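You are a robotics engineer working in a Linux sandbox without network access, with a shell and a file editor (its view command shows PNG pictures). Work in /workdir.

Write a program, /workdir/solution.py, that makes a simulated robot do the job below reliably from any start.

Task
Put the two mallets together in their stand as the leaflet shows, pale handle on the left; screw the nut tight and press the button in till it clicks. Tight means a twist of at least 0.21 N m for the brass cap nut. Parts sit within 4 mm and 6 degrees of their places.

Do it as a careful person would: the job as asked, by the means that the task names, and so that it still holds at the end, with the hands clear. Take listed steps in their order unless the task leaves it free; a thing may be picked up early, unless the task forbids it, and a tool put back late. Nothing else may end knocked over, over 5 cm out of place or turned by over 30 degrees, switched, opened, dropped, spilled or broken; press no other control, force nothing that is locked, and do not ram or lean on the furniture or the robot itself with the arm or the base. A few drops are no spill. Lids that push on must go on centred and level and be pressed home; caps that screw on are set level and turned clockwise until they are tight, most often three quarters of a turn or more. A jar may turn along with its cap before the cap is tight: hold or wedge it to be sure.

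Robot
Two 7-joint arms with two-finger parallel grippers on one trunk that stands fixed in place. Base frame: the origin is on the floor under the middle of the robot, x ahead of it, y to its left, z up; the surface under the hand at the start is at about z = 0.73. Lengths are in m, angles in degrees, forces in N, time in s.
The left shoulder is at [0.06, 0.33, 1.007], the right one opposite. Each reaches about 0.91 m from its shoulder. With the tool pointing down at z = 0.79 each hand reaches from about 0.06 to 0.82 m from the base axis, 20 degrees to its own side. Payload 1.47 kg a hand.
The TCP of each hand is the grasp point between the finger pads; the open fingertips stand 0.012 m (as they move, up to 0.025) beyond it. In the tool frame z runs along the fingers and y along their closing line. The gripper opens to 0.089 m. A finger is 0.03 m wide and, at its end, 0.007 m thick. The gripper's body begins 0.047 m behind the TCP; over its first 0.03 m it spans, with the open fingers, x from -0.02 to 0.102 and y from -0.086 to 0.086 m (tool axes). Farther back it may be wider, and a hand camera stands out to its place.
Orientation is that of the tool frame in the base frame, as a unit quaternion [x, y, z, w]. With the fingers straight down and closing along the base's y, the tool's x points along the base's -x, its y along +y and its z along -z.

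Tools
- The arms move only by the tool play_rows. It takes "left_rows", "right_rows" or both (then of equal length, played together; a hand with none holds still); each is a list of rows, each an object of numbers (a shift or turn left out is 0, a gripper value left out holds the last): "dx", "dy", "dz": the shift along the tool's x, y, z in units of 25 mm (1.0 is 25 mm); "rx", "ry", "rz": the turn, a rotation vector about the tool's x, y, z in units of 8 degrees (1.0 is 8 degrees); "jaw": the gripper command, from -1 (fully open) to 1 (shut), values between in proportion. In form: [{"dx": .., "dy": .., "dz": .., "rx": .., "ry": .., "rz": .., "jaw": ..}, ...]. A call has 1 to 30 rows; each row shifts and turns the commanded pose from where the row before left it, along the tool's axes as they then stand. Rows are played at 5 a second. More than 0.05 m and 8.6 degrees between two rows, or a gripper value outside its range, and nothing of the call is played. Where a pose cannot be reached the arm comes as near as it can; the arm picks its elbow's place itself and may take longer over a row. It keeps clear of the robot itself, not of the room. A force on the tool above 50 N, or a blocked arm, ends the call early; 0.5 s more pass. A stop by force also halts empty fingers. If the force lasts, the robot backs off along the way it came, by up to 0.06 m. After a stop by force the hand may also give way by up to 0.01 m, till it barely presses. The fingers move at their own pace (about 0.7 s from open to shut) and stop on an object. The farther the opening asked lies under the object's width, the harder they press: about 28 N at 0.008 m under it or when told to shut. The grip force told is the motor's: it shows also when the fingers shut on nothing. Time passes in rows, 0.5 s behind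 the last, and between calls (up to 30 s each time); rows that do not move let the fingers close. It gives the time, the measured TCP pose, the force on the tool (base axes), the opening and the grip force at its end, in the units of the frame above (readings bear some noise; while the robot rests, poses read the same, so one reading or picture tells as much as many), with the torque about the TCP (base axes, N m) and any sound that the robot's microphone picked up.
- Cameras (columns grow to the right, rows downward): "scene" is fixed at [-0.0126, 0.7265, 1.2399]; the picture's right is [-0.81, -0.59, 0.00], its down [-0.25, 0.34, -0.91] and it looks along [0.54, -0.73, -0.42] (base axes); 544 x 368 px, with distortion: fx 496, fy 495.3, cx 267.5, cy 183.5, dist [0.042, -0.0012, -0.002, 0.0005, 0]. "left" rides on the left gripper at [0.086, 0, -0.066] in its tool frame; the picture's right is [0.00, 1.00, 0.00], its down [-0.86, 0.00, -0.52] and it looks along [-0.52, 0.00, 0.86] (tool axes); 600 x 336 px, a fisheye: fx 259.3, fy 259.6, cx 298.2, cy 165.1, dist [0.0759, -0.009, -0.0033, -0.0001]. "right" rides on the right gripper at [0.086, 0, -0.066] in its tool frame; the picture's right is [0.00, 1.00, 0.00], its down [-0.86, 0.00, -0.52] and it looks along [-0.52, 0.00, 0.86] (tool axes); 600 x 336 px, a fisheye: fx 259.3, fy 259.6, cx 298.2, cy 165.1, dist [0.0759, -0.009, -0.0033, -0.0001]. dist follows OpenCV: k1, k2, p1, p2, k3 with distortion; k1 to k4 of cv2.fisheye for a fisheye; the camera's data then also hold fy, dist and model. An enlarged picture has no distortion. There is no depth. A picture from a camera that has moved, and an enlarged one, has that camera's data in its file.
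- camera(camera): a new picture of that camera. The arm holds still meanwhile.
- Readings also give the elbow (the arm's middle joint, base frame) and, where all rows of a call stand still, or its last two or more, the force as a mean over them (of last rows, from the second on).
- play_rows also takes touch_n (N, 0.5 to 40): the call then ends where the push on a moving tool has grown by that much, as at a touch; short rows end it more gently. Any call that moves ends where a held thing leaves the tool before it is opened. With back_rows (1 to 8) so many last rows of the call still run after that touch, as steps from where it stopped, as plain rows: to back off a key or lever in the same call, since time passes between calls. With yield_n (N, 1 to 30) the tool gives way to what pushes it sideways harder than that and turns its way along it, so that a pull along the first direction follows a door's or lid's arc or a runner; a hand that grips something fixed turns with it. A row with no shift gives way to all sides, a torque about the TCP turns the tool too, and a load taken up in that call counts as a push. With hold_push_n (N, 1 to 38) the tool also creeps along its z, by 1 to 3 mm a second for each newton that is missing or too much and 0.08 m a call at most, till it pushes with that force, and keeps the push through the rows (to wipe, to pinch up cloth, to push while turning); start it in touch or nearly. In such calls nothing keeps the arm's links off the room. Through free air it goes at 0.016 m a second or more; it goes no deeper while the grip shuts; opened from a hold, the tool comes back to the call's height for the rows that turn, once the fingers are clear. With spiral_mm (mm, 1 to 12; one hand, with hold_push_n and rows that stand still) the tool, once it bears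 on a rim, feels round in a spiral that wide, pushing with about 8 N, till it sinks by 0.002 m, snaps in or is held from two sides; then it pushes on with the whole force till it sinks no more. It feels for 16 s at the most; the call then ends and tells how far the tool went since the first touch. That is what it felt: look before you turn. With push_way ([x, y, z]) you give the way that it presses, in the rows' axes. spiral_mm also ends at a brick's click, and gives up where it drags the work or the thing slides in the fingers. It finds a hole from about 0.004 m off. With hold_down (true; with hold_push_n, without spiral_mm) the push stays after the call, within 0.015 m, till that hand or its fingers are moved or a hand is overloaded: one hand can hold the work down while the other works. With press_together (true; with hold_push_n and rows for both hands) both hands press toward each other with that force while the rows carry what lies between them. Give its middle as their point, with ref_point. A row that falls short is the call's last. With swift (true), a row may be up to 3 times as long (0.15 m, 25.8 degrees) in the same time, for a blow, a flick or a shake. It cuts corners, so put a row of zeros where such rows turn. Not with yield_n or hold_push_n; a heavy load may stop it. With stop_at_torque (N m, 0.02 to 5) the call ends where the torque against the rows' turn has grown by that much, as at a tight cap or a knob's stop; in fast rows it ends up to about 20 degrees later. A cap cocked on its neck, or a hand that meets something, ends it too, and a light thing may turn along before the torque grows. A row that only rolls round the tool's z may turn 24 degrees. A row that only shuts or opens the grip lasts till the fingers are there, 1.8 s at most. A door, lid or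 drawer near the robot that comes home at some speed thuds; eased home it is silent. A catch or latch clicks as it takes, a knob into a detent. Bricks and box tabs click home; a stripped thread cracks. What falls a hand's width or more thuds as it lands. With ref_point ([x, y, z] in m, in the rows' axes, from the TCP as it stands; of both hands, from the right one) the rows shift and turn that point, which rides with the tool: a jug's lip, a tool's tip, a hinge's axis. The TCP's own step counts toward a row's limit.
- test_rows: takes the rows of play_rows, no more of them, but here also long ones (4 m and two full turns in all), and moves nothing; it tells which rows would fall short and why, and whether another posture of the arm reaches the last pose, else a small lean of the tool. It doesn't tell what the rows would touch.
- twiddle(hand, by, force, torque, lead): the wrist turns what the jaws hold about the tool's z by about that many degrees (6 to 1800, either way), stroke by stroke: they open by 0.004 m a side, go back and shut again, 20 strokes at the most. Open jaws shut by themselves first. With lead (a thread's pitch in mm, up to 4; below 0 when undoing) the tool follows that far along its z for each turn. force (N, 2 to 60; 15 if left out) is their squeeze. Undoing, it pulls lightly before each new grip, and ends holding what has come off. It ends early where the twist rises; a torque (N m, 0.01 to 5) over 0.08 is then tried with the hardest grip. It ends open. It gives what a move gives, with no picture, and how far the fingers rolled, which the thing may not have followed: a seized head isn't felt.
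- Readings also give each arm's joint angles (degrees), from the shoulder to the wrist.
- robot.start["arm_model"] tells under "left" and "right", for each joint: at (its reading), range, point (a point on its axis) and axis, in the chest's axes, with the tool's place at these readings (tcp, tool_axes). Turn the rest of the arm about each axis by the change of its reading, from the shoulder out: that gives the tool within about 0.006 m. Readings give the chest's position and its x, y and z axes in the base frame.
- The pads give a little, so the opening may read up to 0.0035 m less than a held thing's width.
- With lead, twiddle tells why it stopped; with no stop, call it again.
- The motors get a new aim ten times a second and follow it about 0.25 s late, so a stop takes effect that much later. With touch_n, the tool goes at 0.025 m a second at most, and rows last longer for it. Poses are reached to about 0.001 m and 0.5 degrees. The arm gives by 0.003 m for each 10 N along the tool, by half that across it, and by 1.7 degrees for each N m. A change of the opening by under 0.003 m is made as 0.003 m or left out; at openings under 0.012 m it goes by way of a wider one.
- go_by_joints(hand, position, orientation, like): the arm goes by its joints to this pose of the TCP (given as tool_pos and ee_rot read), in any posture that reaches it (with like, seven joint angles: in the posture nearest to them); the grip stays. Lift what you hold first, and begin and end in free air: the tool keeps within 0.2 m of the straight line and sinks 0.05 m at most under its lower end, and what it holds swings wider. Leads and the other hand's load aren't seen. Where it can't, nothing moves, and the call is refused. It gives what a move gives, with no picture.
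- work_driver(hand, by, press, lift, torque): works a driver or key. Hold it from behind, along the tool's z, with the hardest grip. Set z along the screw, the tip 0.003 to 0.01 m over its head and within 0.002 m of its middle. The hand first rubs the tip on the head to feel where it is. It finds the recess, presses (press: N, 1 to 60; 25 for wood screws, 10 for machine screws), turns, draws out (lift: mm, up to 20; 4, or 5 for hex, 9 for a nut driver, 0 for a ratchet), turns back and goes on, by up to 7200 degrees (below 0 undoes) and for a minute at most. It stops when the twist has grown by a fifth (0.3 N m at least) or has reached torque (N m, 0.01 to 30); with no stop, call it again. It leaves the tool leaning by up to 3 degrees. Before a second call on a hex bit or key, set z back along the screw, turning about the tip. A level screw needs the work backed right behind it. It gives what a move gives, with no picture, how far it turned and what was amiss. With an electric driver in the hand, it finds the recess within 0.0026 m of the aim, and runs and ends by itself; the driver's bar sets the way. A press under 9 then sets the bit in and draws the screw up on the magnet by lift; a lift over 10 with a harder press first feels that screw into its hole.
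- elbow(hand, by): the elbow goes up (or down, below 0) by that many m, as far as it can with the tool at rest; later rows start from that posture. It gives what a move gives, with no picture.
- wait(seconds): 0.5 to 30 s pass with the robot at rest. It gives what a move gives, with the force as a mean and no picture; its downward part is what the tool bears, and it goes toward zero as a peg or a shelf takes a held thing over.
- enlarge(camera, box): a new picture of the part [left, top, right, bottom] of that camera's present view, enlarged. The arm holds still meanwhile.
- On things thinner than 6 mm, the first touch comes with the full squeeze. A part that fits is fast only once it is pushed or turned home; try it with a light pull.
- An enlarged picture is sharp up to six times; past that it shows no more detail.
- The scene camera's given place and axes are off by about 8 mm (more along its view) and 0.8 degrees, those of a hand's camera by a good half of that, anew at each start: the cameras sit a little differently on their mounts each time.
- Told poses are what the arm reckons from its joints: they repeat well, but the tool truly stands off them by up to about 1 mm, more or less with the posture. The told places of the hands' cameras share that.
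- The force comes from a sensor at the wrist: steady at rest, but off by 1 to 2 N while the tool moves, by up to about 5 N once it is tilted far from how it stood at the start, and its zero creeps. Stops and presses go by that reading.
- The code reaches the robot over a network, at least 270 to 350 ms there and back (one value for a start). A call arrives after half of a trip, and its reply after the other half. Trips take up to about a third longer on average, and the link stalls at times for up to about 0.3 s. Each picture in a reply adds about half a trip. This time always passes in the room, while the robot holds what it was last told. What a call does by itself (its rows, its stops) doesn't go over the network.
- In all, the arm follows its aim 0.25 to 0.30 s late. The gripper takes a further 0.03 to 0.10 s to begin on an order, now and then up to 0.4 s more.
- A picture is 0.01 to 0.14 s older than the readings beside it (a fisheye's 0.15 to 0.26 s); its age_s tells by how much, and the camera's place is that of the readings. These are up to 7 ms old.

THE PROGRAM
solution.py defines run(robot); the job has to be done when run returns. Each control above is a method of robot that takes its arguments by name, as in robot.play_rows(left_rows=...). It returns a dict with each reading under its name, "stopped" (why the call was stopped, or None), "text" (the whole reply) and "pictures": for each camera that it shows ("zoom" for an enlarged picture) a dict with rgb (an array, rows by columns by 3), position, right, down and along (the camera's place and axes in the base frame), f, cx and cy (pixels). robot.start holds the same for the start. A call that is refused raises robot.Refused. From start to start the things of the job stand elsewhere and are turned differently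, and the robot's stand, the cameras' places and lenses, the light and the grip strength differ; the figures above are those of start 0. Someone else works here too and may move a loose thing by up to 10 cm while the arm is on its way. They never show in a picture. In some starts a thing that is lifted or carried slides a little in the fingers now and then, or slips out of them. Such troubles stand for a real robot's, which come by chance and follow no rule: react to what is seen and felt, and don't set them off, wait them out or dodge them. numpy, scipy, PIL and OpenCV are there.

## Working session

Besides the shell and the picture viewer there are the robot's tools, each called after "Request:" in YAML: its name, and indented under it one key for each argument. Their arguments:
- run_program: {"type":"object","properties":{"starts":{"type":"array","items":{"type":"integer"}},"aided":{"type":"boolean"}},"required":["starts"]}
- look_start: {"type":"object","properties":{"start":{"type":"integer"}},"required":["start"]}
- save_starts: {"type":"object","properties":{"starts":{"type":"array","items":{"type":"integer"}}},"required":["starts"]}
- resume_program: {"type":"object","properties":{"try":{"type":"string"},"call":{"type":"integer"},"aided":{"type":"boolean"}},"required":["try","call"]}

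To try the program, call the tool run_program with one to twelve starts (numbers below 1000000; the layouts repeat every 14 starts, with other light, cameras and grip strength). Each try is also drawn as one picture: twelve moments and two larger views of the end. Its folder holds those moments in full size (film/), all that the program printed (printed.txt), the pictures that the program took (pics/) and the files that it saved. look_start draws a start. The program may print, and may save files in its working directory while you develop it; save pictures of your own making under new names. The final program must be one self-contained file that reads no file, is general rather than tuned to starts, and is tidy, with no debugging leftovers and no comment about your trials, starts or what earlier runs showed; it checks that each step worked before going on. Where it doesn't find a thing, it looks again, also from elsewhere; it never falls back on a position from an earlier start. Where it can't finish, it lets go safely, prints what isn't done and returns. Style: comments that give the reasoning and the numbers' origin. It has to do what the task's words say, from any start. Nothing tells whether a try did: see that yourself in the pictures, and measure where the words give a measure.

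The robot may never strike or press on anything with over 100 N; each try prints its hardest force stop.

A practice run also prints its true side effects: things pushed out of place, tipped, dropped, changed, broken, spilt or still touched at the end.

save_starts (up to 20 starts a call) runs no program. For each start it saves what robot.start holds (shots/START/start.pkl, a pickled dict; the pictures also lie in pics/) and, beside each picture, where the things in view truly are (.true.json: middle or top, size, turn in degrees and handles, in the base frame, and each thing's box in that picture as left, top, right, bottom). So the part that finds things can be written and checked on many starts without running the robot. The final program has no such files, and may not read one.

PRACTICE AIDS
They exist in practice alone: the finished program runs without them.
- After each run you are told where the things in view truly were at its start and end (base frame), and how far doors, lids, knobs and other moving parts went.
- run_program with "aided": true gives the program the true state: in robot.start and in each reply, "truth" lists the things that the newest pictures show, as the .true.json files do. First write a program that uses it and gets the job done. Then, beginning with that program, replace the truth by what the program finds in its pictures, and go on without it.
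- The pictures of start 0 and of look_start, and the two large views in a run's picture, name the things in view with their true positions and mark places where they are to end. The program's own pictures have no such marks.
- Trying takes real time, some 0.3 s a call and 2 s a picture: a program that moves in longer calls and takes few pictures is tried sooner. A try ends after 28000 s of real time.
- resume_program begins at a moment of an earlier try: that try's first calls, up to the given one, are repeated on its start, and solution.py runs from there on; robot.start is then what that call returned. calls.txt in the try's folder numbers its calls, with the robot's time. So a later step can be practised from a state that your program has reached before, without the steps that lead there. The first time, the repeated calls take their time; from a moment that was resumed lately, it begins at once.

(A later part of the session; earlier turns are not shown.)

View /tmp/ends048.png

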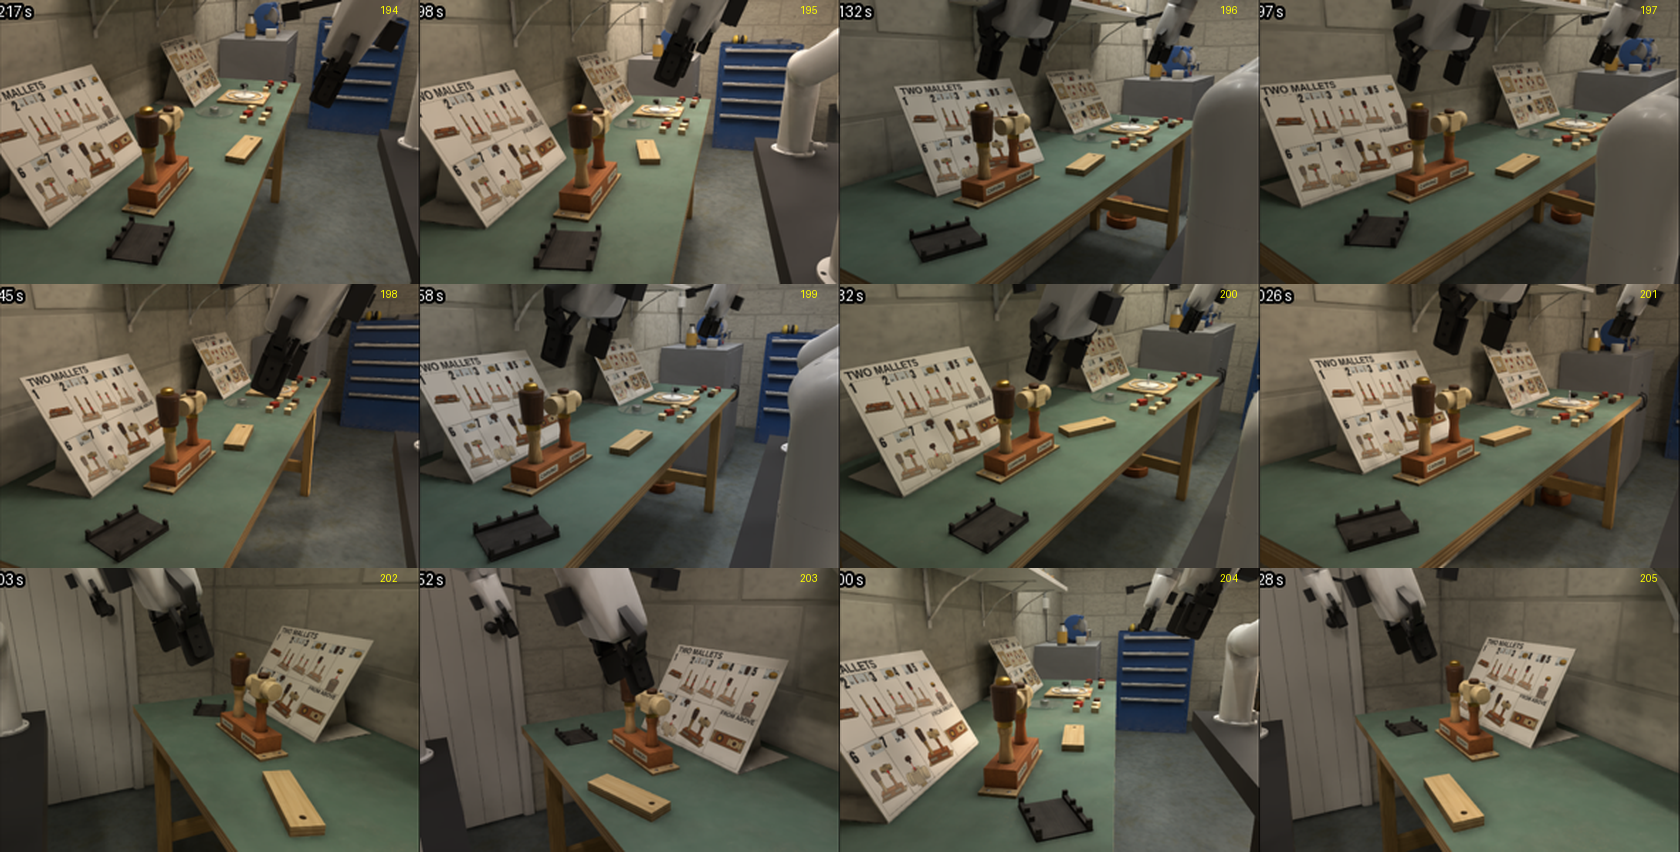

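```bash
cd /workdir; cat dev/d_log.py | head -50; for d in runs/047_start* runs/046_start*; do echo "== $d"; grep -E "hold_push_n" $d/log.txt | tail -3 | cut -c1-330; done | head -80
```

```text
# ---- development logging (not part of the final program)
import pickle, time, traceback, sys
np.set_printoptions(precision=4, suppress=True, linewidth=170)
LOG = open('log.txt', 'w'); REC = []; TRUTH = {}; CALLS = [0]; NOW = [0.0]
def L(*a):
    print(f'[{CALLS[0]} {NOW[0]:.0f}s cpu{time.process_time():.0f}]', *a, file=LOG, flush=True)
_print = print
class Proxy:
    def __init__(self, robot):
        self._r = robot; self.start = robot.start; self.Refused = robot.Refused
    def __getattr__(self, name):
        f = getattr(self._r, name)
        def call(**k):
            try:
                r = f(**k)
            except self.Refused as e:
                L('  REFUSED', name, str(e)[:300], {x: np.round(v, 3).tolist() for x, v in k.items() if x in ('position', 'orientation', 'like')}, [np.round(np.degrees(a.q)) for a in JOB[0].arms]); raise
            CALLS[0] += 1; NOW[0] = r.get('time_s', NOW[0])
            tl = r.get('truth', []) or []
            for t in tl:
                TRUTH[t['name']] = [u for u in tl if u['name'] == t['name']]
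            side = k.get('hand') or k.get('camera') or ('left' if 'left_rows' in k else 'right')
            a = {x: (len(v) if x.endswith('rows') else v) for x, v in k.items() if x not in ('position', 'orientation', 'like', 'hand', 'camera', 'push_way')}
            if side + '_tool_pos' in r:
                if r.get('heard') or 'left the tool' in (r.get('stopped') or ''): L('   EVENT', name, side, np.array(r[side + '_tool_pos']), r.get('heard'), (r.get('stopped') or '')[:70])
                L('  ', name, side, a, np.array(r[side + '_tool_pos']), (np.round(r[side + '_joint angles']), *(['DEVIATES', np.round(k['like'])] if np.abs(np.subtract(k['like'], r[side + '_joint angles'])).max() > 25 else [])) if name == 'go_by_joints' else '', 'F', r.get(side + '_wrist_force'), 'M', r.get(side + '_moment'), 'gap', r.get(side + '_finger_gap'), r.get(side + '_gripper_force'), (r.get('stopped') or '')[:110], r.get('heard') or '', r.get('fingers rolled') or '')
            else:
                L('  ', name, side, a)
            return r
        return call
_vi = View.__init__
def _init(self, picture, camera, tool, gap):
    _vi(self, picture, camera, tool, gap); self.n = len(REC)
    REC.append(dict(pic=picture, tool=tool, gap=gap, side=camera.side, mount=camera.mount, hue=camera.table_hue, call=CALLS[0], truth=dict(TRUTH),
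                    poses={t.name: t.pose for t in JOB[0].bench.things} if JOB else None,
                    load={a.side: (a.load.name, a.load_pose) for a in JOB[0].arms if a.load} if JOB else None))
View.__init__ = _init
_ai = Arm.__init__
def _init2(self, robot, side, *a):
    _ai(self, robot, side, *a); self.camera.side = side
Arm.__init__ = _init2
JOB = []; LASTVIEW = [None]
_photo = Arm.photo
def _ph(self, *a, **k):
    LASTVIEW[0] = _photo(self, *a, **k); return LASTVIEW[0]
Arm.photo = _ph
def overlay(tag, things):
    view = LASTVIEW[0]
== runs/047_start182
[283 828s cpu144]    play_rows right {'right_rows': 10, 'hold_push_n': 8} [0.6244 0.0101 0.9585]  F [0.2, -0.1, 7.9] M [-0.07, 0.1, 0.0] gap 0.0 22.1   
[284 830s cpu144]    play_rows right {'right_rows': 10, 'hold_push_n': 15} [0.6254 0.0104 0.9582]  F [-0.3, -0.5, 15.1] M [-0.07, 0.09, -0.01] gap 0.0 22.1   
[285 833s cpu144]    play_rows right {'right_rows': 10, 'hold_push_n': 22} [0.626  0.0111 0.9544]  F [-1.3, -1.2, 22.3] M [-0.11, 0.2, -0.01] gap 0.0 21.8  snap 
== runs/047_start183
[247 699s cpu115]    play_rows right {'right_rows': 10, 'hold_push_n': 2} [0.6257 0.0096 0.9471]  F [0.0, 0.1, 1.6] M [-0.04, 0.01, -0.01] gap 0.0281 28.0   
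[259 724s cpu123]    play_rows right {'right_rows': 10, 'hold_push_n': 8} [0.6251 0.0097 0.9589]  F [-0.2, -0.4, 8.0] M [-0.04, 0.06, -0.01] gap 0.0 22.4   
[260 727s cpu123]    play_rows right {'right_rows': 10, 'hold_push_n': 15} [0.6261 0.0107 0.9546]  F [-0.6, -1.0, 13.6] M [-0.05, 0.13, -0.01] gap 0.0 21.9  snap 
== runs/047_start184
[411 1107s cpu220]    play_rows right {'right_rows': 10, 'hold_push_n': 8} [ 0.6818 -0.0369  0.9623]  F [-0.6, -0.3, 7.5] M [-0.06, 0.04, 0.0] gap 0.0 21.4   
[412 1110s cpu220]    play_rows right {'right_rows': 10, 'hold_push_n': 15} [ 0.6828 -0.0364  0.9618]  F [-1.0, -0.4, 14.7] M [-0.13, 0.11, 0.0] gap 0.0 21.8   
[413 1113s cpu220]    play_rows right {'right_rows': 10, 'hold_push_n': 22} [ 0.6837 -0.0359  0.9567]  F [-1.2, -0.4, 20.8] M [-0.14, 0.17, 0.0] gap 0.0 22.2  snap 
== runs/047_start185
== runs/047_start186
[407 1140s cpu261]    play_rows left {'left_rows': 10, 'hold_push_n': 2} [0.6263 0.0595 0.9467]  F [-0.4, 0.1, 2.1] M [-0.1, -0.05, -0.02] gap 0.0275 24.1   
[416 1163s cpu268]    play_rows left {'left_rows': 10, 'hold_push_n': 8} [0.6252 0.0582 0.9578]  F [-0.8, 0.4, 8.2] M [-0.02, 0.01, -0.01] gap 0.0 18.3   
[417 1166s cpu268]    play_rows left {'left_rows': 10, 'hold_push_n': 15} [0.6264 0.0579 0.9541]  F [-1.0, -0.3, 13.3] M [0.01, 0.03, -0.01] gap 0.0 17.9  snap 
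== runs/047_start187
[290 813s cpu141]    play_rows right {'right_rows': 10, 'hold_push_n': 2} [ 0.6759 -0.04    0.9433]  F [-0.5, 0.0, 2.3] M [-0.02, -0.03, 0.01] gap 0.0276 27.4   
[302 838s cpu147]    play_rows right {'right_rows': 10, 'hold_push_n': 8} [ 0.6836 -0.0357  0.9607]  F [-0.9, -0.2, 7.8] M [-0.06, -0.01, 0.0] gap 0.0 22.2   
[303 840s cpu147]    play_rows right {'right_rows': 10, 'hold_push_n': 15} [ 0.6847 -0.0355  0.9566]  F [-1.3, -0.2, 14.7] M [-0.12, 0.12, 0.0] gap 0.0 21.5  snap 
== runs/047_start188
[358 998s cpu186]    play_rows right {'right_rows': 10, 'hold_push_n': 8} [ 0.6835 -0.0353  0.9621]  F [-1.5, -0.2, 7.3] M [-0.07, -0.14, 0.02] gap 0.0 22.1   
[359 1000s cpu186]    play_rows right {'right_rows': 10, 'hold_push_n': 15} [ 0.6845 -0.0352  0.9617]  F [-2.1, -0.5, 15.1] M [-0.09, -0.03, 0.02] gap 0.0 21.4   
[360 1003s cpu186]    play_rows right {'right_rows': 10, 'hold_push_n': 22} [ 0.6848 -0.0355  0.9569]  F [-1.8, -0.5, 19.1] M [-0.11, 0.05, 0.02] gap 0.0 21.9  snap 
== runs/047_start189
[311 851s cpu158]    play_rows left {'left_rows': 10, 'hold_push_n': 8} [0.6247 0.0096 0.9592]  F [0.1, -0.3, 7.8] M [0.07, 0.05, 0.01] gap 0.0 22.4   
[312 854s cpu158]    play_rows left {'left_rows': 10, 'hold_push_n': 15} [0.6253 0.0087 0.9589]  F [-0.2, -0.3, 15.2] M [0.1, 0.07, 0.01] gap 0.0 22.1   
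[313 856s cpu158]    play_rows left {'left_rows': 10, 'hold_push_n': 22} [0.6266 0.0081 0.9545]  F [-1.0, -0.3, 22.0] M [0.14, 0.19, 0.0] gap 0.0 22.3  snap 
== runs/047_start190
[297 830s cpu149]    play_rows left {'left_rows': 10, 'hold_push_n': 8} [0.6762 0.1102 0.959 ]  F [-0.9, 0.1, 7.8] M [0.03, -0.06, 0.02] gap 0.0 22.1   
[298 833s cpu149]    play_rows left {'left_rows': 10, 'hold_push_n': 15} [0.6764 0.1098 0.9587]  F [-0.7, 0.3, 14.5] M [0.01, -0.03, 0.01] gap 0.0 22.1   
[299 836s cpu149]    play_rows left {'left_rows': 10, 'hold_push_n': 22} [0.6771 0.1088 0.9543]  F [-1.6, 0.0, 22.1] M [0.02, 0.03, 0.01] gap 0.0 22.3  snap 
== runs/047_start191
[298 778s cpu124]    play_rows right {'right_rows': 10, 'hold_push_n': 8} [ 0.6259 -0.039   0.9598]  F [-1.1, -0.1, 9.0] M [-0.07, -0.07, -0.01] gap 0.0 21.9   
[299 781s cpu124]    play_rows right {'right_rows': 10, 'hold_push_n': 15} [ 0.627  -0.0386  0.9596]  F [-1.5, -0.4, 15.3] M [-0.06, -0.05, 0.0] gap 0.0 22.9   
[300 784s cpu124]    play_rows right {'right_rows': 10, 'hold_push_n': 22} [ 0.627  -0.0386  0.9548]  F [-1.8, -0.5, 20.4] M [-0.11, 0.02, -0.01] gap 0.0 22.2  snap 
== runs/047_start192
[304 902s cpu165]    play_rows right {'right_rows': 10, 'hold_push_n': 8} [0.5752 0.0605 0.9582]  F [0.4, 0.0, 8.2] M [-0.06, 0.11, 0.01] gap 0.0 22.6   
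[305 904s cpu165]    play_rows right {'right_rows': 10, 'hold_push_n': 15} [0.5765 0.0611 0.9579]  F [0.3, -0.4, 14.8] M [-0.08, 0.08, 0.01] gap 0.0 22.2   
[306 908s cpu165]    play_rows right {'right_rows': 10, 'hold_push_n': 22} [0.5771 0.061  0.9536]  F [-0.2, -1.1, 21.9] M [-0.1, 0.16, 0.01] gap 0.0 22.3  snap 
== runs/047_start193
[286 834s cpu141]    play_rows left {'left_rows': 10, 'hold_push_n': 2} [0.6755 0.1101 0.9459]  F [0.2, 0.1, 2.2] M [-0.06, -0.02, 0.01] gap 0.028 27.8   
[298 860s cpu149]    play_rows left {'left_rows': 10, 'hold_push_n': 8} [0.6763 0.1098 0.958 ]  F [-0.6, 0.6, 8.3] M [-0.06, 0.02, 0.01] gap 0.0 21.6   
[299 863s cpu149]    play_rows left {'left_rows': 10, 'hold_push_n': 15} [0.677  0.1096 0.9544]  F [-1.6, 0.7, 15.1] M [-0.04, 0.05, 0.02] gap 0.0 22.3  snap 
== runs/046_start170
[324 864s cpu157]    play_rows right {'right_rows': 10, 'hold_push_n': 8} [ 0.6824 -0.0351  0.9616]  F [0.7, 0.5, 7.8] M [-0.12, 0.21, 0.01] gap 0.0 22.3   
[325 867s cpu157]    play_rows right {'right_rows': 10, 'hold_push_n': 15} [ 0.6837 -0.0343  0.961 ]  F [-0.4, 0.0, 14.8] M [-0.16, 0.22, 0.0] gap 0.0 22.3   
[326 870s cpu157]    play_rows right {'right_rows': 10, 'hold_push_n': 22} [ 0.6842 -0.0335  0.9567]  F [-0.7, -0.4, 21.9] M [-0.17, 0.32, 0.01] gap 0.0 22.2  snap 
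== runs/046_start171
[313 834s cpu138]    play_rows right {'right_rows': 10, 'hold_push_n': 2} [0.6239 0.011  0.9439]  F [0.8, -0.2, 2.7] M [-0.02, 0.08, 0.0] gap 0.0276 27.8   
[323 858s cpu145]    play_rows right {'right_rows': 10, 'hold_push_n': 8} [0.6244 0.0116 0.9581]  F [0.7, 0.0, 7.8] M [-0.06, 0.09, -0.01] gap 0.0 21.6   
[324 861s cpu145]    play_rows right {'right_rows': 10, 'hold_push_n': 15} [0.6261 0.012  0.9543]  F [-0.1, -0.7, 13.8] M [-0.07, 0.1, 0.01] gap 0.0 21.9  snap 
== runs/046_start172
[267 751s cpu111]    play_rows left {'left_rows': 10, 'hold_push_n': 2} [0.6264 0.06   0.9469]  F [-0.1, 0.0, 2.8] M [0.08, -0.07, 0.01] gap 0.0276 25.2   
[279 776s cpu118]    play_rows left {'left_rows': 10, 'hold_push_n': 8} [0.6265 0.059  0.9593]  F [-0.5, -0.3, 7.9] M [0.02, 0.0, 0.01] gap 0.0 19.0   
[280 779s cpu118]    play_rows left {'left_rows': 10, 'hold_push_n': 15} [0.6269 0.0587 0.9555]  F [-1.4, 0.5, 15.3] M [0.08, 0.03, 0.02] gap 0.0 18.9  snap 
== runs/046_start173
[305 834s cpu130]    play_rows right {'right_rows': 10, 'hold_push_n': 8} [ 0.6831 -0.0356  0.9621]  F [-1.0, 0.2, 7.9] M [-0.15, -0.02, -0.02] gap 0.0 22.0   
[306 837s cpu130]    play_rows right {'right_rows': 10, 'hold_push_n': 15} [ 0.6836 -0.0349  0.9615]  F [-1.4, -0.2, 14.7] M [-0.18, 0.06, -0.02] gap 0.0 22.4   
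[307 840s cpu130]    play_rows right {'right_rows': 10, 'hold_push_n': 22} [ 0.6841 -0.0347  0.9571]  F [-1.7, -0.5, 21.7] M [-0.23, 0.14, -0.02] gap 0.0 21.8  snap 
== runs/046_start174
[307 813s cpu128]    play_rows right {'right_rows': 10, 'hold_push_n': 2} [ 0.6759 -0.041   0.9471]  F [0.5, 0.2, 2.5] M [0.03, 0.07, 0.01] gap 0.0275 27.9   
[316 835s cpu135]    play_rows right {'right_rows': 10, 'hold_push_n': 8} [ 0.6835 -0.0366  0.9615]  F [-0.3, 0.0, 8.5] M [-0.06, 0.17, -0.01] gap 0.0 22.4   
[317 838s cpu135]    play_rows right {'right_rows': 10, 'hold_push_n': 15} [ 0.6834 -0.0363  0.9577]  F [0.2, -0.3, 13.9] M [-0.07, 0.29, 0.01] gap 0.0 21.8  snap 
== runs/046_start175
[287 812s cpu117]    play_rows left {'left_rows': 10, 'hold_push_n': 2} [0.6257 0.0106 0.9431]  F [-0.6, 0.4, 1.9] M [-0.01, -0.11, 0.01] gap 0.0282 28.6   
[299 838s cpu125]    play_rows left {'left_rows': 10, 'hold_push_n': 8} [0.6257 0.0095 0.9578]  F [-1.3, 0.5, 8.0] M [-0.03, -0.11, 0.01] gap 0.0 22.4   
[300 841s cpu125]    play_rows left {'left_rows': 10, 'hold_push_n': 15} [0.6259 0.0089 0.9546]  F [-1.3, 0.9, 15.3] M [-0.01, -0.04, 0.0] gap 0.0 22.5  snap 
== runs/046_start176
[382 1036s cpu187]    play_rows left {'left_rows': 10, 'hold_push_n': 2} [0.6755 0.1104 0.9428]  F [0.3, 0.3, 2.9] M [-0.08, -0.03, -0.01] gap 0.0281 28.0   
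[394 1060s cpu194]    play_rows left {'left_rows': 10, 'hold_push_n': 8} [0.6766 0.1102 0.9575]  F [-0.5, 0.7, 8.2] M [-0.06, 0.06, -0.01] gap 0.0 22.5   
[395 1063s cpu194]    play_rows left {'left_rows': 10, 'hold_push_n': 15} [0.6774 0.1099 0.9544]  F [-1.1, 0.9, 14.6] M [-0.06, 0.07, -0.01] gap 0.0 22.5  snap 
== runs/046_start177
[266 757s cpu117]    play_rows right {'right_rows': 10, 'hold_push_n': 2} [ 0.6246 -0.0402  0.9436]  F [0.0, 0.2, 1.3] M [0.03, -0.01, 0.01] gap 0.0282 27.8   
[276 782s cpu126]    play_rows right {'right_rows': 10, 'hold_push_n': 8} [ 0.626  -0.0398  0.9576]  F [-0.6, 0.2, 8.0] M [-0.06, -0.02, 0.0] gap 0.0 22.4   
[277 785s cpu126]    play_rows right {'right_rows': 10, 'hold_push_n': 15} [ 0.6273 -0.0395  0.9549]  F [-1.4, 0.0, 14.6] M [-0.07, 0.08, -0.01] gap 0.0 22.0  snap 
== runs/046_start178
[267 798s cpu126]    play_rows right {'right_rows': 10, 'hold_push_n': 8} [0.5756 0.0609 0.9594]  F [-0.3, -0.4, 8.2] M [-0.04, 0.06, 0.0] gap 0.0 21.9   
[268 801s cpu126]    play_rows right {'right_rows': 10, 'hold_push_n': 15} [0.5763 0.0614 0.959 ]  F [-0.6, -0.3, 14.9] M [-0.07, 0.02, 0.0] gap 0.0 22.1   
```

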